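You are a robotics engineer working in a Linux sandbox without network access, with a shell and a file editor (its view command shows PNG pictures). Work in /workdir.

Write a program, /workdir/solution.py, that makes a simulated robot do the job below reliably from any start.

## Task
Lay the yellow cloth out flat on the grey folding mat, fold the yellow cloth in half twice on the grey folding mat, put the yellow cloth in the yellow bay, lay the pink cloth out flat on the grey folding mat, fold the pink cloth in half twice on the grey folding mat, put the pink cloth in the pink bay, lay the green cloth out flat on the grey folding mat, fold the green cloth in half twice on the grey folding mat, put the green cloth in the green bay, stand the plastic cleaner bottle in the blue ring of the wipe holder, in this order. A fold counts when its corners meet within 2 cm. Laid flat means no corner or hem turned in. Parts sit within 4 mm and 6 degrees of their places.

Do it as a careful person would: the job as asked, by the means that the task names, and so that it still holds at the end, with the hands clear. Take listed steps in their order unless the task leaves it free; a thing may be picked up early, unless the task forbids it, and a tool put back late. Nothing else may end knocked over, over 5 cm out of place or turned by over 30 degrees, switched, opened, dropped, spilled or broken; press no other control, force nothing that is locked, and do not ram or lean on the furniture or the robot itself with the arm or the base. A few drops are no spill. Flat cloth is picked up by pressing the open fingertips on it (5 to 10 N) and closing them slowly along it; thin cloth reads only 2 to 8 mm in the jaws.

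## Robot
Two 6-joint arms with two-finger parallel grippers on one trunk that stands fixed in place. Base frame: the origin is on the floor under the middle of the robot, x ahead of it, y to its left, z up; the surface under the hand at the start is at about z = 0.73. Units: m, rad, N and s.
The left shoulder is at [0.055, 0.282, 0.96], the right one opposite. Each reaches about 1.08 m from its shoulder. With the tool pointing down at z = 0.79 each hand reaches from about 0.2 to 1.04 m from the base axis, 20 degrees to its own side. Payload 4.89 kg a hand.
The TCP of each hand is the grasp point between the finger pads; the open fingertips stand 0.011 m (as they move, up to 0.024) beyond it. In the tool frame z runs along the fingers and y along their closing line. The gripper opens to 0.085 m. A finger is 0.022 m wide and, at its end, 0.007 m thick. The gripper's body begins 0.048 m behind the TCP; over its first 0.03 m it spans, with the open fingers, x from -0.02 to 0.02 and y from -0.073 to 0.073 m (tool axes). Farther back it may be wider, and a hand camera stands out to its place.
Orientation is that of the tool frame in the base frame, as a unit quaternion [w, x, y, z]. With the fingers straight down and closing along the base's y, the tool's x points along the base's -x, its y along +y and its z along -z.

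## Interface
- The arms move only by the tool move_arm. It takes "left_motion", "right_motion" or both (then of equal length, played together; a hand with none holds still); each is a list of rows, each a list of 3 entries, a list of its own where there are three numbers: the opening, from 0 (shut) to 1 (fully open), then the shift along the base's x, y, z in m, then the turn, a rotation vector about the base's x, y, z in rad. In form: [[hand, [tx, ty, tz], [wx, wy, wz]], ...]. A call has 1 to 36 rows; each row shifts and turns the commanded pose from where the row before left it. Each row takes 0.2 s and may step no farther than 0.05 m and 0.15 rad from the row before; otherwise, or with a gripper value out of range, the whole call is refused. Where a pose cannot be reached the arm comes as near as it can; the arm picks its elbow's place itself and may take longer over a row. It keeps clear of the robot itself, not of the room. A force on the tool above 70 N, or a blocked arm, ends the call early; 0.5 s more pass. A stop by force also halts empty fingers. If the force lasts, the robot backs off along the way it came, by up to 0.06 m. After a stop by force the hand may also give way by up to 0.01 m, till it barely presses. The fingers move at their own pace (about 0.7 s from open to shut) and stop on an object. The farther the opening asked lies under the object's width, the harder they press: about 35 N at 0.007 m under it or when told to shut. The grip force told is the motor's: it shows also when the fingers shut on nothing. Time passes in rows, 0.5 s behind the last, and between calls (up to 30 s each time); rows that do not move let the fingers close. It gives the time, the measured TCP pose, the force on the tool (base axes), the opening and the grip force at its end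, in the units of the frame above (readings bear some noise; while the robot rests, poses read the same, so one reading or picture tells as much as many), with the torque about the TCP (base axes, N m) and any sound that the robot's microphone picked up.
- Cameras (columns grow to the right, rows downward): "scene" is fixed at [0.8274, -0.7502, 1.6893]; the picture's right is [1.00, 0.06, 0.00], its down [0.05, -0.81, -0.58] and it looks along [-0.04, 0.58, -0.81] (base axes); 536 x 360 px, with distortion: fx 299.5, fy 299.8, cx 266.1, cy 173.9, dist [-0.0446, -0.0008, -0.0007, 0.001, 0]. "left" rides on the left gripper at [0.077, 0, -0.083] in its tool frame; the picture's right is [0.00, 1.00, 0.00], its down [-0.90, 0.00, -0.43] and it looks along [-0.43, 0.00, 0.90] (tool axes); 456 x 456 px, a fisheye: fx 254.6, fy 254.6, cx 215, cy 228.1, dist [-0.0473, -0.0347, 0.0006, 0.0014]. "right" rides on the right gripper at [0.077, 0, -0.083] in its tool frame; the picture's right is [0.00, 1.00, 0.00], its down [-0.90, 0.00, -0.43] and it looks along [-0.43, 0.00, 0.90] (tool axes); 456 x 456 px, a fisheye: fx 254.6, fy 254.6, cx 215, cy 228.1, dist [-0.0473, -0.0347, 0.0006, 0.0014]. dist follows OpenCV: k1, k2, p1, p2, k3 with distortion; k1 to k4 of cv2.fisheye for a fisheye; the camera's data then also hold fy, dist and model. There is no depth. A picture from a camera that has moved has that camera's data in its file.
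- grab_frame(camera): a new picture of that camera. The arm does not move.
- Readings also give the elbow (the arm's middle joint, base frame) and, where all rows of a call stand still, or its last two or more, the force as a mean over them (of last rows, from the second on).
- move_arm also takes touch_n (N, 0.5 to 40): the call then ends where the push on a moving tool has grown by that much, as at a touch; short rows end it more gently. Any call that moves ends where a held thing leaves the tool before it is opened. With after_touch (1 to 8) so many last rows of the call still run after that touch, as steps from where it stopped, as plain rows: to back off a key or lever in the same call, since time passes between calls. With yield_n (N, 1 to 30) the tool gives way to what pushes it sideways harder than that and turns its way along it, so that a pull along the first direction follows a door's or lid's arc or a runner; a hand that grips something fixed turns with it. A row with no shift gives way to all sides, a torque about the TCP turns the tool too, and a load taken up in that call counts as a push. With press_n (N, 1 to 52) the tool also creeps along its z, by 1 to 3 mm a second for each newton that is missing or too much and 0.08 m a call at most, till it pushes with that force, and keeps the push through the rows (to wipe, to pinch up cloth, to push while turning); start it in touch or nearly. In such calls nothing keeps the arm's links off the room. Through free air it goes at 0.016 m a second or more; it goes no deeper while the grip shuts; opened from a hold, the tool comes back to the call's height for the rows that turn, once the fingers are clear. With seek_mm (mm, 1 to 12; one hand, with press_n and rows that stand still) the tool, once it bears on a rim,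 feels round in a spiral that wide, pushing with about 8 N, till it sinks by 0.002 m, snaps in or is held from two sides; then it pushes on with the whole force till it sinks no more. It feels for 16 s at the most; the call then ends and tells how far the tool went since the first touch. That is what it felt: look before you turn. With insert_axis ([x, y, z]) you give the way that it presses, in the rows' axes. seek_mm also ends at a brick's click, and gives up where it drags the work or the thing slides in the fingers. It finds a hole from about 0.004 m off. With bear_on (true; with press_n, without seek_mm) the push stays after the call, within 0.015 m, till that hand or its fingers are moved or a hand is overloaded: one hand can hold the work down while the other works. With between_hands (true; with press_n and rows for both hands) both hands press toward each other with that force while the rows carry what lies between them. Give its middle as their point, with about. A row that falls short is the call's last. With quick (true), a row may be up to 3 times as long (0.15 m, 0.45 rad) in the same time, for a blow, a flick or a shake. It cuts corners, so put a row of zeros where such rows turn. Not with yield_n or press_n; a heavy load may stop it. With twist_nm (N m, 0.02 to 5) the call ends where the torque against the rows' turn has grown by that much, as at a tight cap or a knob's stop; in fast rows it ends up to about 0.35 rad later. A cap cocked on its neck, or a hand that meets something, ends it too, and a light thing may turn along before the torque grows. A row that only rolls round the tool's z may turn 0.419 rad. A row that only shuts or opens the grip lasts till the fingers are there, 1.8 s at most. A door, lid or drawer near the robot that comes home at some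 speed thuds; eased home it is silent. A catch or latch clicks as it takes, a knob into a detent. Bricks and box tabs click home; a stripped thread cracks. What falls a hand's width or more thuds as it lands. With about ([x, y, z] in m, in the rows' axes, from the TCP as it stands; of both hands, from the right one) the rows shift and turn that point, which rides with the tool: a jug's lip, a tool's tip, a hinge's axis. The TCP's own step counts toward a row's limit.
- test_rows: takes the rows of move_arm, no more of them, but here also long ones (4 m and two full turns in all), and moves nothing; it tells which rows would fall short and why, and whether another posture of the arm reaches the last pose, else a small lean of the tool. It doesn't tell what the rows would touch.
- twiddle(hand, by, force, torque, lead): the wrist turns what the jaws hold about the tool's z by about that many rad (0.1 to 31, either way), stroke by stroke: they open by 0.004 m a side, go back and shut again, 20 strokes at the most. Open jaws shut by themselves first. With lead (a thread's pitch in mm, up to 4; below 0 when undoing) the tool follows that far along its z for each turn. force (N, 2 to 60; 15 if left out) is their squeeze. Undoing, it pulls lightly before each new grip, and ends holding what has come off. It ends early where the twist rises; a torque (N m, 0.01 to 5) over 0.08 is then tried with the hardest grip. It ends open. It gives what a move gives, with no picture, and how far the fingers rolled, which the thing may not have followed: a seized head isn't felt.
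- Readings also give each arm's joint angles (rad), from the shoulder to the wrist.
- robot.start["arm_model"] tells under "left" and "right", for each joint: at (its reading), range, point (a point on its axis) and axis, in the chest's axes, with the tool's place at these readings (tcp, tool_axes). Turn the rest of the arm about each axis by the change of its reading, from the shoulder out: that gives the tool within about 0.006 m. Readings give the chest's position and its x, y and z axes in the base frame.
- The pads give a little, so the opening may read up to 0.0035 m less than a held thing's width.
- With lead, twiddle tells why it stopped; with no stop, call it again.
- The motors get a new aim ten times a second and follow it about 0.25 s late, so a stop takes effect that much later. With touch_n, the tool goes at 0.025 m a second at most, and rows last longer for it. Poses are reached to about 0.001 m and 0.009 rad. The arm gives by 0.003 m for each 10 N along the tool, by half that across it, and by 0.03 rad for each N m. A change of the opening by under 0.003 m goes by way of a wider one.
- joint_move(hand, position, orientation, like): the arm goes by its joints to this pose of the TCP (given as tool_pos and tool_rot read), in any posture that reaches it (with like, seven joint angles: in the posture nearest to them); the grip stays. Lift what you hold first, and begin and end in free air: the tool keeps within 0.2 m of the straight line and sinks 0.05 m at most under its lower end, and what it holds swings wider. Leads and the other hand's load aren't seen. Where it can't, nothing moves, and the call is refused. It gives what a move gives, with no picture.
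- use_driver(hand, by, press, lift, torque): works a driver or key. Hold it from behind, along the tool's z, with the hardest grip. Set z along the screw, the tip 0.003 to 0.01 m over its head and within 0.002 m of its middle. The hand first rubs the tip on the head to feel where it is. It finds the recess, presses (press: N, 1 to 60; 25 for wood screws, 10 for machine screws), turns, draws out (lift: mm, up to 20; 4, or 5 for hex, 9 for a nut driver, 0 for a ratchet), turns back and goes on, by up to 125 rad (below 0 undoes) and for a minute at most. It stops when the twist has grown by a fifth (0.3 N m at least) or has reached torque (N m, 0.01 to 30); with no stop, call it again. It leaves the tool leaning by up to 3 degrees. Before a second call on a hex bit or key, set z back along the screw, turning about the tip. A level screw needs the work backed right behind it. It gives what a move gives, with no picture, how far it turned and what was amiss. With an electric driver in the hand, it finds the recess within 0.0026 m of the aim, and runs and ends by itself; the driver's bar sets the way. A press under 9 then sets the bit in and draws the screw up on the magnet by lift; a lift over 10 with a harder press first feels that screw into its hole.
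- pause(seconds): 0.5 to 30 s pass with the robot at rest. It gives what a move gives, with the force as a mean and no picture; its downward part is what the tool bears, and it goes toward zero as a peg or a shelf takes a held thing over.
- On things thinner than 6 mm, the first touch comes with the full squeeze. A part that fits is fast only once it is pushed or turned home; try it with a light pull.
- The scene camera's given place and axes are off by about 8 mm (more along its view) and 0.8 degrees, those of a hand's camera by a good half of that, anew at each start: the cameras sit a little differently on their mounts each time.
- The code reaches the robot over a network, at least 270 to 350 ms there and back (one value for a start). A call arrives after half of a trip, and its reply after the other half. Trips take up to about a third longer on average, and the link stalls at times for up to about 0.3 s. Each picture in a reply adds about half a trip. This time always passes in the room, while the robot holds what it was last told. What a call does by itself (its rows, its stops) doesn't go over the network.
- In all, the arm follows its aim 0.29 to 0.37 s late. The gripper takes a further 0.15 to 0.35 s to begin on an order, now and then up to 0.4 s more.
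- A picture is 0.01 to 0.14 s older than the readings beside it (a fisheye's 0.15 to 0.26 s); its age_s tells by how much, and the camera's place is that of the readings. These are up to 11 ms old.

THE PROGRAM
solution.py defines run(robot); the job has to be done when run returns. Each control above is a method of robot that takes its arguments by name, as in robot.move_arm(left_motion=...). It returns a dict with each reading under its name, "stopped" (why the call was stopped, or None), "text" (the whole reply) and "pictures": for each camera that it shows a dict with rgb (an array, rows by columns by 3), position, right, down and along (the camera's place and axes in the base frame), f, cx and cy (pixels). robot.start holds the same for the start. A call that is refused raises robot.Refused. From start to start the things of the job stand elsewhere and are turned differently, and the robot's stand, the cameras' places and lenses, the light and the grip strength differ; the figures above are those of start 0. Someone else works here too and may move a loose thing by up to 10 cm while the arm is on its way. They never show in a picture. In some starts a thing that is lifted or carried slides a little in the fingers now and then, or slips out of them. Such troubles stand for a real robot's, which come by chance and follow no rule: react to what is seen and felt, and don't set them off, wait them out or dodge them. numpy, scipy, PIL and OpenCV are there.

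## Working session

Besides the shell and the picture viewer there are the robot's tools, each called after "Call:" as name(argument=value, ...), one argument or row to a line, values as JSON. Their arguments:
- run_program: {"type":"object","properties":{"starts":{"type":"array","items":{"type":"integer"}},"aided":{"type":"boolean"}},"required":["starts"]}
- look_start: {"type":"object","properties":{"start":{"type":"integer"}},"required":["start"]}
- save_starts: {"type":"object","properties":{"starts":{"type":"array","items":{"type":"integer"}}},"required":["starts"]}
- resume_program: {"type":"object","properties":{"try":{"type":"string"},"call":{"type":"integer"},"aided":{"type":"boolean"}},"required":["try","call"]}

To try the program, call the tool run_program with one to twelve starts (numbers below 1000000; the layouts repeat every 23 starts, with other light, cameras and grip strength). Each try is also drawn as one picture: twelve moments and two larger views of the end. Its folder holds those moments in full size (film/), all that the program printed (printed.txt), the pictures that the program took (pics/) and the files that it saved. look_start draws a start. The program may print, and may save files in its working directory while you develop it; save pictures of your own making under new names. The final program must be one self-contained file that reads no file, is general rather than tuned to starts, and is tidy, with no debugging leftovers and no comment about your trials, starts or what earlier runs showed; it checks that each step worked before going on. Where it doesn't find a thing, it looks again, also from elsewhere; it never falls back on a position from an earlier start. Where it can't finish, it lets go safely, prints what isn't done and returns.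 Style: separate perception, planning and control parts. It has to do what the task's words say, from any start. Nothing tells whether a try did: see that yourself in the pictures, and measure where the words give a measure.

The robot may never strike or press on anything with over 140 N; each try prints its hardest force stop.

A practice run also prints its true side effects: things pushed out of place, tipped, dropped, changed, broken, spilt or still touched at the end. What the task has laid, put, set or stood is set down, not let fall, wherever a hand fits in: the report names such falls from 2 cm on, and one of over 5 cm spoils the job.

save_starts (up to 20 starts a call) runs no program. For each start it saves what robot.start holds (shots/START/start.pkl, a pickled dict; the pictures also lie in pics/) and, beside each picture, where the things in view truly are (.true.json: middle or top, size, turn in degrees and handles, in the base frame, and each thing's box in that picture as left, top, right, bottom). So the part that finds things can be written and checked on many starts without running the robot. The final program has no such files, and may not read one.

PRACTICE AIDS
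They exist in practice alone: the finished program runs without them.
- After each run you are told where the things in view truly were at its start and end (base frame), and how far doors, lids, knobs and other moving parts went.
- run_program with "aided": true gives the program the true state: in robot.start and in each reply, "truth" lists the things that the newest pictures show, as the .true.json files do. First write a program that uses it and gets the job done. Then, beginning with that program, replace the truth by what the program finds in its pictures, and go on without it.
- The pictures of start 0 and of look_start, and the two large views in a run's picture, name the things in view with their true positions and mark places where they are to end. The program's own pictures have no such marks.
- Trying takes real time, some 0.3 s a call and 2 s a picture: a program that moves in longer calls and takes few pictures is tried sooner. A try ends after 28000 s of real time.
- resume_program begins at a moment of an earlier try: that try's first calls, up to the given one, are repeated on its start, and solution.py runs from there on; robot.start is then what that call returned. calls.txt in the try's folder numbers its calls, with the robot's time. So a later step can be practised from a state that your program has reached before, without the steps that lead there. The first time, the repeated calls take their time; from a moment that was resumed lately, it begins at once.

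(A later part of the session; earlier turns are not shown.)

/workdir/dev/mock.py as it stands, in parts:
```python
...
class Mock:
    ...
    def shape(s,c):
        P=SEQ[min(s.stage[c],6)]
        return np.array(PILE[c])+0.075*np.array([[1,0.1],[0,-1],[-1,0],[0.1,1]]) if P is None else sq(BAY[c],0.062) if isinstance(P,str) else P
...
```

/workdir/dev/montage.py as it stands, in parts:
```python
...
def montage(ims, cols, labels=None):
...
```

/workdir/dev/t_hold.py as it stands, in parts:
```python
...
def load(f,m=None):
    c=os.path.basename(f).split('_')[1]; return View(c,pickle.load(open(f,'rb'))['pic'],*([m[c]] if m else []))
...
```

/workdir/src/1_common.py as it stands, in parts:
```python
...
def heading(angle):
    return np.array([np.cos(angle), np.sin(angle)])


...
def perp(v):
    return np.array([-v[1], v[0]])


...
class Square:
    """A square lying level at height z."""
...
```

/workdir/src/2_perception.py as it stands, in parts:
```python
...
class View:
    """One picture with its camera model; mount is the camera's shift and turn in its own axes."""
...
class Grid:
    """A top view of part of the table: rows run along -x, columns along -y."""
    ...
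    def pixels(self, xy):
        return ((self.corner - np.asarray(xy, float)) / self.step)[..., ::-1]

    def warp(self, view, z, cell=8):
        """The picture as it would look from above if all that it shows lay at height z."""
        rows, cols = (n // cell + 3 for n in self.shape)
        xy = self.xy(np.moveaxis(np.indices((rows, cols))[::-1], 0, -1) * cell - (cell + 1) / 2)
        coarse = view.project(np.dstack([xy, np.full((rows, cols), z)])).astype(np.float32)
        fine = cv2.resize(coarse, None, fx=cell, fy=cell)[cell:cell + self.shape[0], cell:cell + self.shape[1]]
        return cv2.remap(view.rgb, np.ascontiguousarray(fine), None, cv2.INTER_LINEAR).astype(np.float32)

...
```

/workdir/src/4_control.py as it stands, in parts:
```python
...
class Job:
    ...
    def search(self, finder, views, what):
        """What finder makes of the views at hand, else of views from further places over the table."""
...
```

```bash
BAY={'yellow':[0.903,-0.335],'pink':[0.725,-0.335],'green':[0.725,-0.513]}
PILE={'yellow':[0.74,0.22],'pink':[0.97,0.2],'green':[0.814,0.395]}
KITE=np.array([[0.745,-0.2],[0.82,0.06],[0.75,0.14],[0.68,0.07]])
SEQ=[None,KITE,np.array([[0.88,-0.18],[0.85,0.06],[0.72,0.12],[0.63,-0.1]]),sq([0.785,-0.055],0.125),sq([0.775,-0.055],[0.062,0.125]),sq([0.775,-0.055],0.062),'bay']
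class Mock:
    Refused=Refused
    def __init__(s,k=0):
        s.start=pickle.load(open(f'/workdir/shots/{k}/start.pkl','rb'))
        T={t['name']:t for t in json.load(open(f'/workdir/shots/{k}/pics/000_scene.true.json'))['things']}
        s.bottle=np.array([*T['plastic cleaner bottle']['centre'][:2],0.73]); s.inhand=None
        s.p={h:np.array(s.start[h+'_tool_pos']) for h in B['HANDS']}
        s.R={h:R.from_quat(np.roll(s.start[h+'_tool_rot'],-1)) for h in B['HANDS']}
        s.g={h:1 for h in B['HANDS']}; s.t=0; s.stage={c:0 for c in COL}; s.held=None
        s.G=B['Grid']([0.9,0],np.array([0.5,0.8]),0.001); s.draw()
    def shape(s,c):
        P=SEQ[min(s.stage[c],6)]
        return np.array(PILE[c])+0.075*np.array([[1,0.1],[0,-1],[-1,0],[0.1,1]]) if P is None else sq(BAY[c],0.062) if isinstance(P,str) else P
    def draw(s):
        w=np.full(s.G.shape+(3,),85,np.uint8)
        def poly(P,c): cv2.fillPoly(w,[np.round(s.G.px(np.array(P))).astype(np.int32)],c)
        poly(sq([0.795,-0.055],0.165),(175,175,172)); poly(sq([0.814,-0.424],0.184),(200,200,200))
        for c,p in BAY.items(): poly(sq(p,0.083),COL[c]); poly(sq(p,0.068),(200,200,200))
        for c in COL: poly(s.shape(c),COL[c])
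        s.w=w
    def reply(s,stopped=None,**kw):
        r=dict(stopped=stopped,text='',time_s=round(s.t,1),pictures={})
        for h in s.p:
            r[h+'_tool_pos']=s.p[h].tolist(); r[h+'_tool_rot']=np.roll(s.R[h].as_quat(),1).tolist()
            r[h+'_ft_force']=r[h+'_mean force']=[0,0,6.0 if 'press_n' in kw else 0]; r[h+'_moment']=[0,0,0]
            r[h+'_finger_gap']=max(s.g[h]*0.085,0.049 if s.inhand is not None and h=='right' else 0.0025); r[h+'_finger_force']=30*(s.g[h]==0)
        return r
    def move_arm(s,left_motion=None,right_motion=None,**kw):
        M={h:m for h,m in (('left',left_motion),('right',right_motion)) if m is not None}
        assert len({len(m) for m in M.values()})==1
        json.dumps([M,kw]); n=len(next(iter(M.values()))); assert 1<=n<=36
        worst={h:1 for h in M}; near=1; stopped=None
        for i in range(n):
            for h,m in M.items():
                g,d,w=m[i]; assert 0<=g<=1 and np.linalg.norm(d)<=0.05 and np.linalg.norm(w)<=0.15,(m[i])
                if 'touch_n' in kw and len(M)==2: d=np.array(d)*0.2; stopped='as much as was asked'
                s.p[h]=s.p[h]+d; s.R[h]=R.from_rotvec(w)*s.R[h]
                if s.inhand is not None and h=='right':
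                    s.bottle=s.p[h]+s.inhand
                    if s.bottle[2]<0.735 and 'touch_n' in kw: s.p[h][2]+=0.735-s.bottle[2]; s.bottle[2]=0.735; stopped='as much as was asked'
                    if g>0.6: s.inhand=None
                elif h=='right' and g<0.55<s.g[h] and np.linalg.norm(s.p[h][:2]-s.bottle[:2])<0.02: s.inhand=s.bottle-s.p[h]
                elif g==0 and s.g[h]>0: s.held=min(COL,key=lambda c:np.linalg.norm(s.shape(c).mean(0)-s.p[h][:2]))
                elif g>0 and s.g[h]==0 and s.held: s.stage[s.held]+=1; s.held=None; s.draw()
                s.g[h]=g; worst[h]=min(worst[h],B['reach_margin'](h,s.p[h],s.R[h]))
            near=min(near,np.linalg.norm(s.p['left']-s.p['right']))
        s.t+=0.2*n+1.2
        for h in M:
            if worst[h]<0.001: print('t',round(s.t,1),'REACH',h,round(worst[h],3),s.p[h].round(3))
        if near<0.14: print('t',round(s.t,1),'NEAR',near)
        return s.reply(stopped,**kw)
    def pause(s,seconds): s.t+=seconds; return s.reply()
    def grab_frame(s,camera):
        pic=dict(s.start['pictures'][camera]); s.t+=0.5
        if camera!='scene':
            T=s.R[camera]; pic['position']=s.p[camera]+T.apply([0.077,0,-0.083]); pic['right']=T.apply([0,1,0]); pic['down']=T.apply([-0.903,0,-0.4296]); pic['along']=T.apply([-0.4296,0,0.903])
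        v=B['View'](pic); H,W=pic['rgb'].shape[:2]
        m=s.G.px(v.on_plane(np.indices((H,W))[::-1].reshape(2,-1).T,0.733)).reshape(H,W,2).astype(np.float32)
        im=cv2.remap(s.w,m,None,cv2.INTER_LINEAR)
        def cyl(c,r,z0,z1,col):
            P=np.array([[c[0]+r*np.cos(a),c[1]+r*np.sin(a),z] for a in np.arange(0,6.3,0.2) for z in (z0,z1)])
            if (B['unit'](P[0]-v.place)@v.axes[2])>0.4: cv2.fillPoly(im,[cv2.convexHull(np.round(v.project(P)*8).astype(np.int32))],col,shift=3)
        cyl([0.903,-0.513],0.035,0.735,0.77,(25,85,150)); b=s.bottle; cyl(b,0.025,b[2],b[2]+0.1,(200,200,200)); cyl(b,0.0125,b[2]+0.11,b[2]+0.132,(200,50,15))
        pic['rgb']=im
        return dict(pictures={camera:pic},stopped=None,text='')
if __name__=='__main__':
    d='/tmp/mock'; shutil.rmtree(d,ignore_errors=True); os.makedirs(d); os.chdir(d)
    m=Mock(int(sys.argv[1]))
    runpy.run_path('/workdir/solution.py')['run'](m); print('t',round(m.t),m.stage,m.bottle.round(3))
    if os.path.exists('log.txt'):
        L=open('log.txt').read()
        if 'Traceback' in L: print(L[L.index('Traceback'):])
        print(''.join(l for l in L.splitlines(True) if 'SETBACK' in l),end='')
E
python3 dev/build.py dev/x8.py && for k in 0 1 2 3; do time python3 dev/mock.py $k; done 2>&1 | grep -v '^$\|user\|sys'; grep -v '^    \|^look' /tmp/mock/log.txt | cut -c1-220 | head -70
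```

```text
1235 lines
t 153 {'pink': 0, 'green': 6, 'yellow': 0} [ 1.09 -0.19  0.73]
real	0m11.602s
t 155 {'pink': 0, 'green': 0, 'yellow': 6} [ 1.058 -0.077  0.73 ]
real	0m6.485s
t 154 {'pink': 0, 'green': 6, 'yellow': 0} [ 1.098 -0.3    0.73 ]
real	0m6.523s
t 155 {'pink': 6, 'green': 0, 'yellow': 0} [ 1.048 -0.154  0.73 ]
real	0m6.787s
pink {'flip': 1, 'lean1': 0.0, 'lean2': 0.0, 'press': 3}
t 3.5 real 0 rows 9 {} ['']
t 8.7 real 0 rows 15 {} ['']
mat Square(centre=array([ 0.79499014, -0.05501277]), yaw=np.float64(-0.00022528235477264512), side=np.float64(0.3309256920664851), z=0.733) {'left': array([-1.42772849e-04, -3.12839360e-06,  1.17844529e-04, -7.46855210e-
t 12.9 real 1 rows 10 {} ['']
t 15.8 real 1 rows 6 {} ['']
bays {'yellow': Square(centre=array([ 0.90217294, -0.33455088]), yaw=np.float64(-0.0007547350331424123), side=np.float64(0.16582215643683632), z=0.735), 'pink': Square(centre=array([ 0.72518015, -0.3345    ]), yaw=np.flo
t 19.7 real 1 rows 11 {} ['']
t 24.1 real 1 rows 11 {} ['']
t 27.0 real 1 rows 6 {} ['']
SEE a0 area 0.0113 centre [0.9717, 0.2018] sides [0.1063, 0.1122, 0.0951, 0.1122] gaps [0.0013, 0.0016, 0.0014, 0.0016] stray 0.0008 skew 0.0503 yaw -0.7854
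options [(np.float64(0.22), [[1.022, 0.208]]), (np.float64(0.22), [[0.918, 0.199]]), (np.float64(0.22), [[0.978, 0.252]]), (np.float64(0.22), [[0.969, 0.149]]), (0.02, [[0.971, 0.201]])]
trail left -1 flip False
chosen 0.2239 {'left': ([1.022, 0.208], np.float64(0.03))}
t 30.5 real 2 rows 9 {} ['']
t 32.5 real 2 rows 4 {'press_n': 6} ['']
PINCH {'left': 0.0025}
t 37.1 real 2 rows 17 {} ['']
t 40.7 real 2 rows 12 {} ['']
t 42.9 real 2 rows 5 {'press_n': 3} ['']
t 47.5 real 2 rows 17 {} ['']
SEE a1 area 0.0239 centre [0.7591, -0.023] sides [0.2788, 0.0028, 0.4378, 0.2416] gaps [0.0047, 0.0011, 0.0005, 0.1448] stray 0.0456 skew 0.8144 yaw 0.236
options [(np.float64(0.26), [[0.745, -0.178], [0.797, 0.048]]), (np.float64(0.26), [[0.745, -0.178], [0.703, 0.059]]), (np.float64(0.14), [[0.703, 0.064], [0.745, -0.178]]), (np.float64(0.13), [[0.797, 0.055], [0.745, -0
spread 1.0 turn 0.2237 {'left': np.float64(0.19534505331980645), 'right': np.float64(0.5725248107124261)}
chosen 0.2644 {'left': ([0.797, 0.048], np.float64(0.37)), 'right': ([0.745, -0.178], np.float64(-1.58))}
t 52.9 real 2 rows 16 {} ['']
t 54.9 real 2 rows 4 {'press_n': 6} ['']
PINCH {'left': 0.0025, 'right': 0.0025}
t 57.9 real 2 rows 9 {} ['']
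t 59.5 real 2 rows 2 {'touch_n': 2.0} ['']
STRETCH 0.2389 0.0114
t 62.5 real 2 rows 9 {} ['']
t 64.9 real 2 rows 6 {'press_n': 3} ['']
t 70.5 real 2 rows 22 {} ['']
SEE a2 area 0.0456 centre [0.7699, -0.0251] sides [0.2621, 0.2412, 0.1431, 0.2371] gaps [0.0015, 0.0012, 0.0009, 0.0016] stray 0.001 skew 0.5291 yaw -0.3097
options [(np.float64(0.9), [[0.651, -0.09], [0.729, 0.098]]), (np.float64(0.79), [[0.651, -0.09], [0.865, -0.162]]), (np.float64(0.3), [[0.729, 0.098], [0.647, -0.081]]), (np.float64(0.3), [[0.865, -0.162], [0.655, -0.09
spread -1.0 turn -1.2474 {'left': np.float64(0.0185858695472092), 'right': np.float64(-0.22559677506614584)}
chosen 0.7948 {'left': ([0.651, -0.09], np.float64(-2.7)), 'right': ([0.865, -0.162], np.float64(-0.88))}
t 75.1 real 3 rows 12 {} ['']
t 77.1 real 3 rows 4 {'press_n': 6} ['']
PINCH {'left': 0.0025, 'right': 0.0025}
t 81.7 real 3 rows 17 {} ['']
t 83.3 real 3 rows 2 {'touch_n': 2.0} ['']
STRETCH 0.2339 0.012
t 86.5 real 3 rows 10 {} ['']
t 88.9 real 3 rows 6 {'press_n': 3} ['']
t 94.5 real 3 rows 22 {} ['']
SEE a3 area 0.0623 centre [0.7845, -0.0549] sides [0.249, 0.25, 0.2492, 0.25] gaps [0.0014, 0.0013, 0.001, 0.0007] stray 0.001 skew 0.0011 yaw 0.0
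t 99.9 real 4 rows 16 {} ['']
t 101.9 real 4 rows 4 {'press_n': 6} ['']
PINCH {'left': 0.0025, 'right': 0.0025}
t 105.3 real 4 rows 6 {} ['']
t 108.2 real 4 rows 6 {} ['']
t 113.4 real 4 rows 20 {} ['']
SEE f1 area 0.0310 centre [0.7746, -0.0549] sides [0.2498, 0.124, 0.2488, 0.1246] gaps [0.0021, 0.0019, 0.0005, 0.0009] stray 0.0013 skew 0.0067 yaw -0.0
t 118.4 real 5 rows 14 {} ['']
t 120.4 real 5 rows 4 {'press_n': 6} ['']
PINCH {'right': 0.0025}
t 123.3 real 5 rows 6 {} ['']
t 126.2 real 5 rows 6 {} ['']
t 131.0 real 5 rows 18 {} ['']
SEE f2 area 0.0154 centre [0.7747, -0.055] sides [0.1238, 0.1235, 0.1252, 0.123] gaps [0.0013, 0.0008, 0.0022, 0.0007] stray 0.0013 skew 0.0135 yaw -0.0012
t 136.0 real 5 rows 14 {} ['']
t 138.0 real 5 rows 4 {'press_n': 6} ['']
PINCH {'right': 0.0025}
t 140.9 real 5 rows 6 {} ['']
t 143.8 real 5 rows 6 {} ['']
t 148.6 real 5 rows 18 {} ['']
t 152.0 real 5 rows 11 {} ['']
t 154.9 real 6 rows 6 {} ['']
```

```bash
cd /workdir && python3 -c "
import pickle,glob
f=glob.glob('runs/006_start1/f009*')[0]; print(pickle.load(open(f,'rb'))['r']['stopped'])
s=pickle.load(open('shots/0/start.pkl','rb')); print([j['range'] for j in s['arm_model']['right']['joints']] if 'joints' in s['arm_model']['right'] else s['arm_model']['right'])
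"; grep -h "stopped\|left the" runs/00[4-7]*/log.txt | sed 's/.*\[//' | cut -c1-130 | sort | uniq -c | sort -rn | head; for k in 4 5 6 7 8 9 10 11; do python3 dev/mock.py $k; done
```

```text
stopped in row 1 (left hand): the force on the tool changed by as much as was asked; the commanded pose now lies on the row's line, as far along as the tool got
{'at': [0.09529, 0.23981, 0.0, 1.71531, 1.95512, 1.5708, 0.09582], 'range': [[-2.96706, 2.96706], [-1.65806, 1.95477], [0.0, 0.0], [0.03491, 2.86234], [-1.15192, 4.76475], [-2.96706, 2.96706], [-3.05433, 3.05433]], 'point': [[0.06, -0.42, 0.0], [0.0469, -0.2826, 0.0], [0.0469, -0.2826, 0.0], [0.1598, -0.4034, 0.4128], [0.5216, -0.3688, 0.2659], [0.5095, -0.2424, 0.2659], [0.609, -0.2329, 0.1659]], 'axis': [[0.0, 0.0, 1.0], [-0.0952, 0.9955, 0.0], [0.0, 0.0, 0.0], [-0.0952, 0.9955, 0.0], [0.0952, -0.9955, 0.0], [-0.9955, -0.0952, 0.0], [0.0, 0.0, -1.0]], 'slides': [False, False, False, False, False, False, False], 'tcp': [0.609, -0.2329, 0.0238], 'tool_axes': [[-1.0, 0.0005, 0.0], [0.0005, 1.0, 0.0], [0.0, 0.0, -1.0]]}
     10 "stopped in row 1 (left hand): the force on the tool changed by as much as was asked; the commanded pose now lies on the row's lin
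      2 'stopped in row 9 (left hand): the held thing left the tool; the commanded pose is now the measured one']
      2 'stopped in row 3 (left hand): the held thing left the tool; the commanded pose is now the measured one']
      2 "stopped in row 1 (right hand): the force on the tool changed by as much as was asked; the commanded pose now lies on the row's li
      1 'the left forearm leant on something, up to 554 N', 'hardest press of base, trunk or arm so far: 352 N', 'stops so far: 3, the har
      1 'the left forearm leant on something, up to 206 N', 'hardest press of base, trunk or arm so far: 111 N', 'stops so far: 2, the har
      1 'stops so far: 2, the hardest at 90 N', 'stopped in row 15 (right hand): the force on the tool passed its limit at 90 N (the readi
      1 'stops so far: 2', 'stopped in row 13 (left hand): the arm was blocked (hand on the other arm); the commanded pose is now the meas
      1 'stops so far: 2', "stopped in row 2 (left hand): the force on the tool changed by as much as was asked (hand on the other arm); t
      1 'stops so far: 1', "stopped in row 2 (right hand): the force on the tool changed by as much as was asked (hand on the other arm); 
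t 153 {'pink': 0, 'green': 0, 'yellow': 6} [ 1.073 -0.264  0.73 ]
t 156 {'pink': 0, 'green': 6, 'yellow': 0} [ 1.033 -0.081  0.73 ]
t 153 {'pink': 6, 'green': 0, 'yellow': 0} [ 1.066 -0.302  0.73 ]
t 154 {'pink': 0, 'green': 0, 'yellow': 6} [ 1.047 -0.223  0.73 ]
t 154 {'pink': 0, 'green': 0, 'yellow': 6} [ 1.075 -0.225  0.73 ]
t 153 {'pink': 0, 'green': 0, 'yellow': 6} [ 1.048 -0.27   0.73 ]
t 158 {'pink': 0, 'green': 6, 'yellow': 0} [ 1.031 -0.02   0.73 ]
t 151 {'pink': 6, 'green': 0, 'yellow': 0} [ 1.068 -0.187  0.73 ]
```

```bash
cd /workdir && grep -l "forearm leant" runs/*/log.txt | while read f; do echo $f; grep -B3 -A3 "forearm leant" $f | cut -c1-420; done
```

```text
runs/006_start11/log.txt
     right [0.7649, -0.0828, 1.0149] err [0.0649, 0.0321, -0.0181] F [-0.4, 0.5, 1.1] gap 0.0 18.8
D 0.0865
look 9 scene held
t 62.6 real 197 rows 20 {} ['the left forearm leant on something, up to 554 N', 'hardest press of base, trunk or arm so far: 352 N', 'stops so far: 3, the hardest at 191 N', 'stopped in row 8 (right hand): the force on the tool passed its limit at 191 N (the readings are from after the stop) (hand on the other arm); the commanded pose is now the measured one']
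     left [0.7246, 0.0619, 0.9354] err [-0.1704, 0.0736, 0.1724] F [0.8, 3.3, 3.2] gap 0.0002 19.8
     right [0.6856, -0.1037, 1.0319] err [-0.2094, -0.0054, 0.2689] F [-2.2, 0.4, 5.1] gap 0.0 0.1
t 69.7 real 206 rows 20 {} ['the left forearm leant on something, up to 56 N', 'hardest press of base, trunk or arm so far: 352 N', 'stops so far: 3, the hardest at 191 N']
     left [0.7951, 0.053, 0.9796] err [0.0001, -0.002, -0.0004] F [-0.1, -0.9, -0.2] gap 0.0852 0.1
     right [0.8152, -0.1639, 0.9769] err [0.0002, 0.0011, -0.0031] F [-0.6, -0.1, -1.0] gap 0.0852 0.1
look 10 left spread0
runs/006_start3/log.txt
     right [0.7613, -0.0907, 1.0154] err [0.0613, 0.0182, -0.0176] F [-1.3, -0.9, -0.3] gap 0.0 17.9
D 0.0827
look 9 scene held
t 56.4 real 180 rows 22 {} ['the left forearm leant on something, up to 206 N', 'hardest press of base, trunk or arm so far: 111 N', 'stops so far: 2, the hardest at 107 N', 'stopped in row 9 (right hand): the force on the tool passed its limit at 107 N (the readings are from after the stop) (hand on the other arm); the commanded pose is now the measured one']
     left [0.7032, -0.0089, 0.9861] err [-0.1918, 0.0047, 0.2231] F [15.7, -9.0, -0.9] gap 0.0 16.7
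     right [0.67, -0.0859, 1.0054] err [-0.225, 0.0105, 0.2424] F [-20.1, 8.1, 3.9] gap 0.0 18.0
t 62.2 real 186 rows 21 {} ['hardest press of base, trunk or arm so far: 111 N', 'stops so far: 2, the hardest at 107 N']
```

Call:
run_program(
  starts=[0,1,2,3,4,5,6,7,8,9,10,11],
)

```text
start 0: the program ran to its end; ended at 168 s after 67 calls; force stops 0; side effects: none; picture: runs/008_start0/film.png
truly, at the start (base frame, m): yellow cloth middle [0.764, 0.237, 0.749]; grey folding mat top [0.795, -0.055, 0.733], turned -90.0 degrees; yellow bay top [0.903, -0.335, 0.735], turned -90.0 degrees; pink cloth middle [0.939, 0.2, 0.747]; pink bay top [0.725, -0.335, 0.735], turned -90.0 degrees; green cloth middle [0.814, 0.395, 0.746]; green bay top [0.725, -0.513, 0.735], turned -90.0 degrees; plastic cleaner bottle middle [1.09, -0.19, 0.804], turned 61.0 degrees
truly, at the end (base frame, m): yellow cloth middle [0.77, 0.251, 0.742]; grey folding mat top [0.795, -0.055, 0.733], turned -90.0 degrees; yellow bay top [0.903, -0.335, 0.735], turned -90.0 degrees; pink cloth middle [0.939, 0.2, 0.747]; pink bay top [0.725, -0.335, 0.735], turned -90.0 degrees; green cloth middle [0.841, -0.025, 0.74]; green bay top [0.725, -0.513, 0.735], turned -90.0 degrees; plastic cleaner bottle middle [1.09, -0.19, 0.804], turned 61.0 degrees

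start 1: the program ran to its end; ended at 178 s after 70 calls; force stops 0; side effects: none; picture: runs/008_start1/film.png
truly, at the start (base frame, m): yellow cloth middle [0.72, 0.205, 0.744]; grey folding mat top [0.795, -0.055, 0.733], turned -90.0 degrees; yellow bay top [0.903, -0.335, 0.735], turned -90.0 degrees; pink cloth middle [0.978, 0.183, 0.748]; pink bay top [0.725, -0.335, 0.735], turned -90.0 degrees; green cloth middle [0.814, 0.395, 0.746]; green bay top [0.725, -0.513, 0.735], turned -90.0 degrees; plastic cleaner bottle middle [1.058, -0.077, 0.804], turned 41.0 degrees; sample cup middle [0.88, 0.65, 1.13], turned 180.0 degrees
truly, at the end (base frame, m): yellow cloth middle [0.754, -0.081, 0.74]; grey folding mat top [0.795, -0.055, 0.733], turned -90.0 degrees; yellow bay top [0.903, -0.335, 0.735], turned -90.0 degrees; pink cloth middle [0.978, 0.183, 0.748]; pink bay top [0.725, -0.335, 0.735], turned -90.0 degrees; green cloth middle [0.814, 0.395, 0.746]; green bay top [0.725, -0.513, 0.735], turned -90.0 degrees; plastic cleaner bottle middle [1.058, -0.077, 0.804], turned 41.0 degrees

start 2: the program ran to its end; ended at 177 s after 74 calls; force stops 0; side effects: none; picture: runs/008_start2/film.png
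truly, at the start (base frame, m): yellow cloth middle [0.764, 0.237, 0.749]; grey folding mat top [0.795, -0.055, 0.733], turned -90.0 degrees; yellow bay top [0.903, -0.335, 0.735], turned -90.0 degrees; pink cloth middle [0.978, 0.19, 0.747]; pink bay top [0.725, -0.335, 0.735], turned -90.0 degrees; green cloth middle [0.814, 0.395, 0.746]; green bay top [0.725, -0.513, 0.735], turned -90.0 degrees; plastic cleaner bottle middle [1.098, -0.3, 0.804], turned -100.0 degrees
truly, at the end (base frame, m): yellow cloth middle [0.78, 0.255, 0.744]; grey folding mat top [0.795, -0.055, 0.733], turned -90.0 degrees; yellow bay top [0.903, -0.335, 0.735], turned -90.0 degrees; pink cloth middle [0.978, 0.19, 0.747]; pink bay top [0.725, -0.335, 0.735], turned -90.0 degrees; green cloth middle [0.722, -0.092, 0.744]; green bay top [0.725, -0.513, 0.735], turned -90.0 degrees; plastic cleaner bottle middle [1.098, -0.3, 0.804], turned -100.0 degrees

start 3: the program ran to its end; ended at 25 s after 16 calls; force stops 0; side effects: none; picture: runs/008_start3/film.png
truly, at the start (base frame, m): yellow cloth middle [0.735, 0.182, 0.748]; grey folding mat top [0.795, -0.055, 0.733], turned -90.0 degrees; yellow bay top [0.903, -0.335, 0.735], turned -90.0 degrees; pink cloth middle [0.95, 0.228, 0.757]; pink bay top [0.725, -0.335, 0.735], turned -90.0 degrees; green cloth middle [0.814, 0.395, 0.746]; green bay top [0.725, -0.513, 0.735], turned -90.0 degrees; plastic cleaner bottle middle [1.048, -0.154, 0.804], turned -173.0 degrees
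truly, at the end (base frame, m): yellow cloth middle [0.735, 0.182, 0.748]; grey folding mat top [0.795, -0.055, 0.733], turned -90.0 degrees; yellow bay top [0.903, -0.335, 0.735], turned -90.0 degrees; pink cloth middle [0.95, 0.228, 0.757]; pink bay top [0.725, -0.335, 0.735], turned -90.0 degrees; green cloth middle [0.814, 0.395, 0.746]; green bay top [0.725, -0.513, 0.735], turned -90.0 degrees; plastic cleaner bottle middle [1.048, -0.154, 0.804], turned -173.0 degrees
EXC Setback('there is no free way for the hands')

start 4: the program ran to its end; ended at 183 s after 70 calls; force stops 0; side effects: none; picture: runs/008_start4/film.png
truly, at the start (base frame, m): yellow cloth middle [0.764, 0.237, 0.749]; grey folding mat top [0.795, -0.055, 0.733], turned -90.0 degrees; yellow bay top [0.903, -0.335, 0.735], turned -90.0 degrees; pink cloth middle [0.953, 0.199, 0.751]; pink bay top [0.725, -0.335, 0.735], turned -90.0 degrees; green cloth middle [0.814, 0.395, 0.746]; green bay top [0.725, -0.513, 0.735], turned -90.0 degrees; plastic cleaner bottle middle [1.073, -0.264, 0.804], turned 43.0 degrees
truly, at the end (base frame, m): yellow cloth middle [0.794, -0.066, 0.739]; grey folding mat top [0.795, -0.055, 0.733], turned -90.0 degrees; yellow bay top [0.903, -0.335, 0.735], turned -90.0 degrees; pink cloth middle [0.953, 0.199, 0.751]; pink bay top [0.725, -0.335, 0.735], turned -90.0 degrees; green cloth middle [0.814, 0.395, 0.746]; green bay top [0.725, -0.513, 0.735], turned -90.0 degrees; plastic cleaner bottle middle [1.073, -0.264, 0.804], turned 43.0 degrees

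start 5: the program ran to its end; ended at 197 s after 75 calls; force stops 0; side effects: none; picture: runs/008_start5/film.png
truly, at the start (base frame, m): yellow cloth middle [0.763, 0.237, 0.749]; grey folding mat top [0.795, -0.055, 0.733], turned -90.0 degrees; yellow bay top [0.903, -0.335, 0.735], turned -90.0 degrees; pink cloth middle [0.93, 0.23, 0.752]; pink bay top [0.725, -0.335, 0.735], turned -90.0 degrees; green cloth middle [0.813, 0.396, 0.746]; green bay top [0.725, -0.513, 0.735], turned -90.0 degrees; plastic cleaner bottle middle [1.033, -0.081, 0.804], turned -171.0 degrees; sample cup middle [0.88, 0.65, 1.13], turned -180.0 degrees; sample cup middle [0.97, 0.64, 1.13], turned -180.0 degrees
truly, at the end (base frame, m): yellow cloth middle [0.771, 0.262, 0.743]; grey folding mat top [0.795, -0.055, 0.733], turned -90.0 degrees; yellow bay top [0.903, -0.335, 0.735], turned -90.0 degrees; pink cloth middle [0.93, 0.23, 0.752]; pink bay top [0.725, -0.335, 0.735], turned -90.0 degrees; green cloth middle [0.764, -0.035, 0.744]; green bay top [0.725, -0.513, 0.735], turned -90.0 degrees; plastic cleaner bottle middle [1.033, -0.081, 0.804], turned -171.0 degrees

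start 6: the program ran to its end; ended at 182 s after 68 calls; force stops 0; side effects: none; picture: runs/008_start6/film.png
truly, at the start (base frame, m): yellow cloth middle [0.764, 0.237, 0.749]; grey folding mat top [0.795, -0.055, 0.733], turned -90.0 degrees; yellow bay top [0.903, -0.335, 0.735], turned -90.0 degrees; pink cloth middle [0.958, 0.182, 0.748]; pink bay top [0.725, -0.335, 0.735], turned -90.0 degrees; green cloth middle [0.814, 0.395, 0.746]; green bay top [0.725, -0.513, 0.735], turned -90.0 degrees; plastic cleaner bottle middle [1.066, -0.302, 0.804], turned -122.0 degrees
truly, at the end (base frame, m): yellow cloth middle [0.769, 0.248, 0.744]; grey folding mat top [0.795, -0.055, 0.733], turned -90.0 degrees; yellow bay top [0.903, -0.335, 0.735], turned -90.0 degrees; pink cloth middle [0.731, -0.087, 0.74]; pink bay top [0.725, -0.335, 0.735], turned -90.0 degrees; green cloth middle [0.814, 0.395, 0.746]; green bay top [0.725, -0.513, 0.735], turned -90.0 degrees; plastic cleaner bottle middle [1.066, -0.302, 0.804], turned -122.0 degrees

start 7: the program ran to its end; ended at 171 s after 68 calls; force stops 0; side effects: none; picture: runs/008_start7/film.png
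truly, at the start (base frame, m): yellow cloth middle [0.764, 0.237, 0.749]; grey folding mat top [0.795, -0.055, 0.733], turned -90.0 degrees; yellow bay top [0.903, -0.335, 0.735], turned -90.0 degrees; pink cloth middle [0.997, 0.22, 0.746]; pink bay top [0.725, -0.335, 0.735], turned -90.0 degrees; green cloth middle [0.814, 0.395, 0.746]; green bay top [0.725, -0.513, 0.735], turned -90.0 degrees; plastic cleaner bottle middle [1.047, -0.223, 0.804], turned -159.0 degrees
truly, at the end (base frame, m): yellow cloth middle [0.713, 0.089, 0.742]; grey folding mat top [0.795, -0.055, 0.733], turned -90.0 degrees; yellow bay top [0.903, -0.335, 0.735], turned -90.0 degrees; pink cloth middle [0.997, 0.22, 0.746]; pink bay top [0.725, -0.335, 0.735], turned -90.0 degrees; green cloth middle [0.814, 0.395, 0.746]; green bay top [0.725, -0.513, 0.735], turned -90.0 degrees; plastic cleaner bottle middle [1.047, -0.223, 0.804], turned -159.0 degrees

start 8: the program ran to its end; ended at 179 s after 71 calls; force stops 0; side effects: none; picture: runs/008_start8/film.png
truly, at the start (base frame, m): yellow cloth middle [0.764, 0.237, 0.749]; grey folding mat top [0.795, -0.055, 0.733], turned -90.0 degrees; yellow bay top [0.903, -0.335, 0.735], turned -90.0 degrees; pink cloth middle [0.963, 0.195, 0.75]; pink bay top [0.725, -0.335, 0.735], turned -90.0 degrees; green cloth middle [0.814, 0.395, 0.746]; green bay top [0.725, -0.513, 0.735], turned -90.0 degrees; plastic cleaner bottle middle [1.075, -0.225, 0.804], turned 47.0 degrees; sample cup middle [0.88, 0.65, 1.13], turned 180.0 degrees
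truly, at the end (base frame, m): yellow cloth middle [0.752, -0.029, 0.74]; grey folding mat top [0.795, -0.055, 0.733], turned -90.0 degrees; yellow bay top [0.903, -0.335, 0.735], turned -90.0 degrees; pink cloth middle [0.963, 0.195, 0.75]; pink bay top [0.725, -0.335, 0.735], turned -90.0 degrees; green cloth middle [0.814, 0.395, 0.746]; green bay top [0.725, -0.513, 0.735], turned -90.0 degrees; plastic cleaner bottle middle [1.075, -0.225, 0.804], turned 47.0 degrees

start 9: the program ran to its end; ended at 184 s after 69 calls; force stops 0; side effects: none; picture: runs/008_start9/film.png
truly, at the start (base frame, m): yellow cloth middle [0.764, 0.237, 0.749]; grey folding mat top [0.795, -0.055, 0.733], turned -90.0 degrees; yellow bay top [0.903, -0.335, 0.735], turned -90.0 degrees; pink cloth middle [0.961, 0.199, 0.75]; pink bay top [0.725, -0.335, 0.735], turned -90.0 degrees; green cloth middle [0.814, 0.395, 0.746]; green bay top [0.725, -0.513, 0.735], turned -90.0 degrees; plastic cleaner bottle middle [1.048, -0.27, 0.804], turned -96.0 degrees; sample cup middle [0.88, 0.65, 1.13], turned 180.0 degrees
truly, at the end (base frame, m): yellow cloth middle [0.739, 0.053, 0.74]; grey folding mat top [0.795, -0.055, 0.733], turned -90.0 degrees; yellow bay top [0.903, -0.335, 0.735], turned -90.0 degrees; pink cloth middle [0.961, 0.199, 0.75]; pink bay top [0.725, -0.335, 0.735], turned -90.0 degrees; green cloth middle [0.814, 0.395, 0.746]; green bay top [0.725, -0.513, 0.735], turned -90.0 degrees; plastic cleaner bottle middle [1.048, -0.27, 0.804], turned -96.0 degrees

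start 10: the program ran to its end; ended at 207 s after 72 calls; force stops 0; side effects: none; picture: runs/008_start10/film.png
truly, at the start (base frame, m): yellow cloth middle [0.764, 0.237, 0.749]; grey folding mat top [0.795, -0.055, 0.733], turned -90.0 degrees; yellow bay top [0.903, -0.335, 0.735], turned -90.0 degrees; pink cloth middle [0.945, 0.173, 0.745]; pink bay top [0.725, -0.335, 0.735], turned -90.0 degrees; green cloth middle [0.814, 0.395, 0.746]; green bay top [0.725, -0.513, 0.735], turned -90.0 degrees; plastic cleaner bottle middle [1.031, -0.02, 0.804], turned 36.0 degrees
truly, at the end (base frame, m): yellow cloth middle [0.776, 0.059, 0.743]; grey folding mat top [0.795, -0.055, 0.733], turned -90.0 degrees; yellow bay top [0.903, -0.335, 0.735], turned -90.0 degrees; pink cloth middle [0.945, 0.173, 0.745]; pink bay top [0.725, -0.335, 0.735], turned -90.0 degrees; green cloth middle [0.819, -0.074, 0.741]; green bay top [0.725, -0.513, 0.735], turned -90.0 degrees; plastic cleaner bottle middle [1.031, -0.02, 0.804], turned 36.0 degrees

start 11: the program ran to its end; ended at 184 s after 71 calls; force stops 0; side effects: none; picture: runs/008_start11/film.png
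truly, at the start (base frame, m): yellow cloth middle [0.764, 0.237, 0.749]; grey folding mat top [0.795, -0.055, 0.733], turned -90.0 degrees; yellow bay top [0.903, -0.335, 0.735], turned -90.0 degrees; pink cloth middle [0.969, 0.185, 0.751]; pink bay top [0.725, -0.335, 0.735], turned -90.0 degrees; green cloth middle [0.814, 0.395, 0.746]; green bay top [0.725, -0.513, 0.735], turned -90.0 degrees; plastic cleaner bottle middle [1.068, -0.187, 0.804], turned -11.0 degrees
truly, at the end (base frame, m): yellow cloth middle [0.768, 0.245, 0.744]; grey folding mat top [0.795, -0.055, 0.733], turned -90.0 degrees; yellow bay top [0.903, -0.335, 0.735], turned -90.0 degrees; pink cloth middle [0.77, -0.051, 0.741]; pink bay top [0.725, -0.335, 0.735], turned -90.0 degrees; green cloth middle [0.814, 0.395, 0.746]; green bay top [0.725, -0.513, 0.735], turned -90.0 degrees; plastic cleaner bottle middle [1.068, -0.187, 0.804], turned -11.0 degrees
```

```bash
cd /workdir && cat > dev/lib.py <<'E'
import sys,glob,os,re
sys.path.insert(0,'/workdir/dev'); from montage import montage
os.chdir('/tmp')
exec(''.join(open(f).read() for f in sorted(glob.glob('/workdir/src/[1-3]_*.py'))))
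def log(*a): pass
MAT=Square(np.array([0.795,-0.055]),0,0.33,0.733); HOLD=[Square(np.array(c),0,0.166,0.735) for c in ([0.903,-0.335],[0.725,-0.335],[0.725,-0.513])]
def load(f):
    d=pickle.load(open(f,'rb')); return View(os.path.basename(f).split('_')[1],d['pic'],d['mount'])
def files(run,k,tag='*'): return sorted(glob.glob(f'/workdir/runs/{run}_start{k}/f[0-9]*_{tag}.pkl'))
def logtext(run,k): return open(f'/workdir/runs/{run}_start{k}/log.txt').read()
def ortho(v,D,z=0.734): return np.ascontiguousarray(D.warp(v,z).astype(np.uint8)[...,::-1])
def save(ims,cols,lab): cv2.imwrite('/workdir/view/m.png',montage(ims,cols,lab))
E
cat > dev/seq.py <<'E'
"""python3 dev/seq.py RUN STEP COLS starts... : one top view per SEE, with the grips chosen next"""
exec(open('/workdir/dev/lib.py').read())
run,step,cols=sys.argv[1],float(sys.argv[2]),int(sys.argv[3]); ims=[];lab=[]
for k in sys.argv[4:]:
    k,_,pat=k.partition(':')
    L=logtext(run,k).splitlines(); n0=len(ims)
    for i,l in enumerate(L):
        if not l.startswith('SEE') or not re.search(pat,l.split()[1]): continue
        looks=[int(x.split()[1]) for x in L[:i] if x.startswith('look')][-2:]
        v=load(glob.glob(f'/workdir/runs/{run}_start{k}/f{looks[0]:03d}_*.pkl')[0])
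        c=np.array(eval(re.search(r'centre (\[.*?\])',l).group(1))); c=np.array([0.785,-0.02]) if abs(c[1]+0.02)<0.16 else c
        D=Grid(c,[0.185,0.235],step); im=ortho(v,D); t=''
        for x in L[i+1:]:
            if x.startswith('SEE'): break
            if x.startswith('chosen'):
                for h,(p,a) in eval(x[x.index('{'):]).items():
                    p=np.array(p); q=lambda u:tuple(np.round(D.pixels(u)).astype(int).tolist())
                    cv2.line(im,q(p-0.017*perp(heading(a))),q(p+0.017*perp(heading(a))),(255,0,0) if h=='left' else (0,0,255),2)
                t+=' s'+x.split()[1][:4]
            if x.startswith('trail'): t+=' T'+('f' if 'True' in x else '')
            if x.startswith('spread'): t+=' S'+x.split()[1][:-2]
            if x.startswith('PINCH'): t+=' g'+'/'.join('%.1f'%(1000*g) for g in eval(x[6:]).values())
            if x.startswith('STRETCH'): t+=' D%d'%(1000*float(x.split()[1]))
            if x.startswith('SETBACK'): t+=' X'
        cv2.putText(im,t,(0,im.shape[0]-5),0,0.42,(255,255,255),2,cv2.LINE_AA); cv2.putText(im,t,(0,im.shape[0]-5),0,0.42,(0,0,0),1,cv2.LINE_AA)
        ims.append(im); lab.append(k+' '+l.split()[1]+' '+l.split()[3][2:])
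    if not pat:
        while len(ims)%cols: ims.append(ims[0]*0); lab.append('')
save(ims,cols,lab)
E
python3 dev/seq.py 008 0.0018 7 0 1 2 4 5 6; grep -h SETBACK runs/008*/log.txt | cut -c1-100 | sort | uniq -c
```

```text
      1 SETBACK stopped in row 4 (left hand): the held thing left the tool; the commanded pose is now the me
      1 SETBACK stopped in row 5 (left hand): the held thing left the tool; the commanded pose is now the me
      2 SETBACK the cloth slipped out
```

View /workdir/view/m.png

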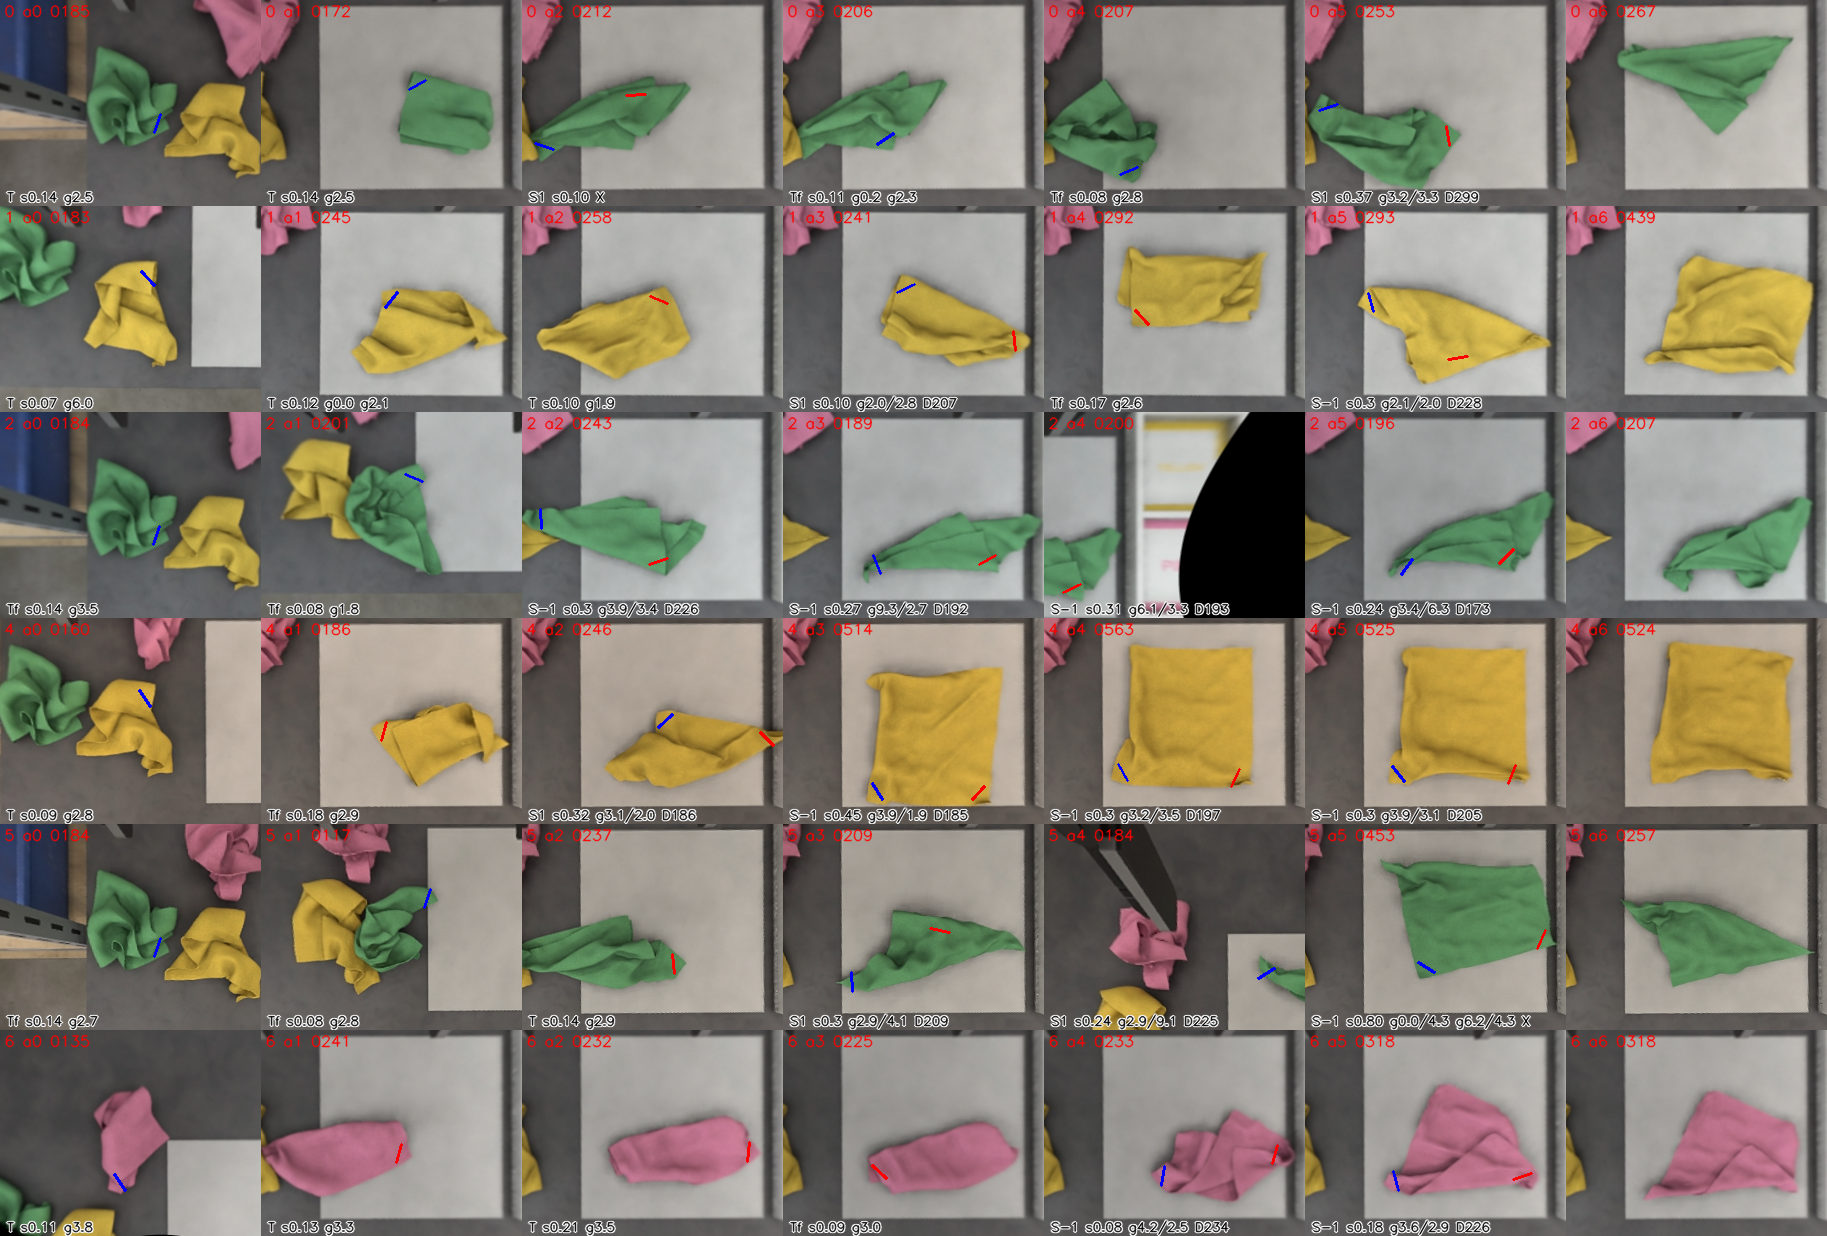

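```bash
cd /workdir && python3 dev/seq.py 008 0.0018 7 7 8 9 10 11; head -1 runs/008_start*/log.txt | grep -v '^$' | paste - - | cut -c1-120
```

```text
==> runs/008_start0/log.txt <==	green {'flip': 1, 'lean1': 0.0, 'lean2': 0.0, 'press': 6}
==> runs/008_start1/log.txt <==	yellow {'flip': 1, 'lean1': 0.6, 'lean2': 0.6, 'press': 3}
==> runs/008_start10/log.txt <==	green {'flip': 1, 'lean1': 0.0, 'lean2': 0.6, 'press': 6}
==> runs/008_start11/log.txt <==	pink {'flip': 1, 'lean1': 0.0, 'lean2': 0.0, 'press': 3}
==> runs/008_start2/log.txt <==	green {'flip': 1, 'lean1': 0.6, 'lean2': 0.0, 'press': 3}
==> runs/008_start3/log.txt <==	pink {'flip': 1, 'lean1': 0.0, 'lean2': 0.0, 'press': 3}
==> runs/008_start4/log.txt <==	yellow {'flip': 1, 'lean1': 0.6, 'lean2': 0.6, 'press': 6}
==> runs/008_start5/log.txt <==	green {'flip': 1, 'lean1': 0.0, 'lean2': 0.6, 'press': 6}
==> runs/008_start6/log.txt <==	pink {'flip': 1, 'lean1': 0.6, 'lean2': 0.0, 'press': 6}
==> runs/008_start7/log.txt <==	yellow {'flip': 1, 'lean1': 0.0, 'lean2': 0.6, 'press': 3}
==> runs/008_start8/log.txt <==	yellow {'flip': 1, 'lean1': 0.0, 'lean2': 0.6, 'press': 6}
==> runs/008_start9/log.txt <==	yellow {'flip': 1, 'lean1': 0.0, 'lean2': 0.6, 'press': 6}
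```

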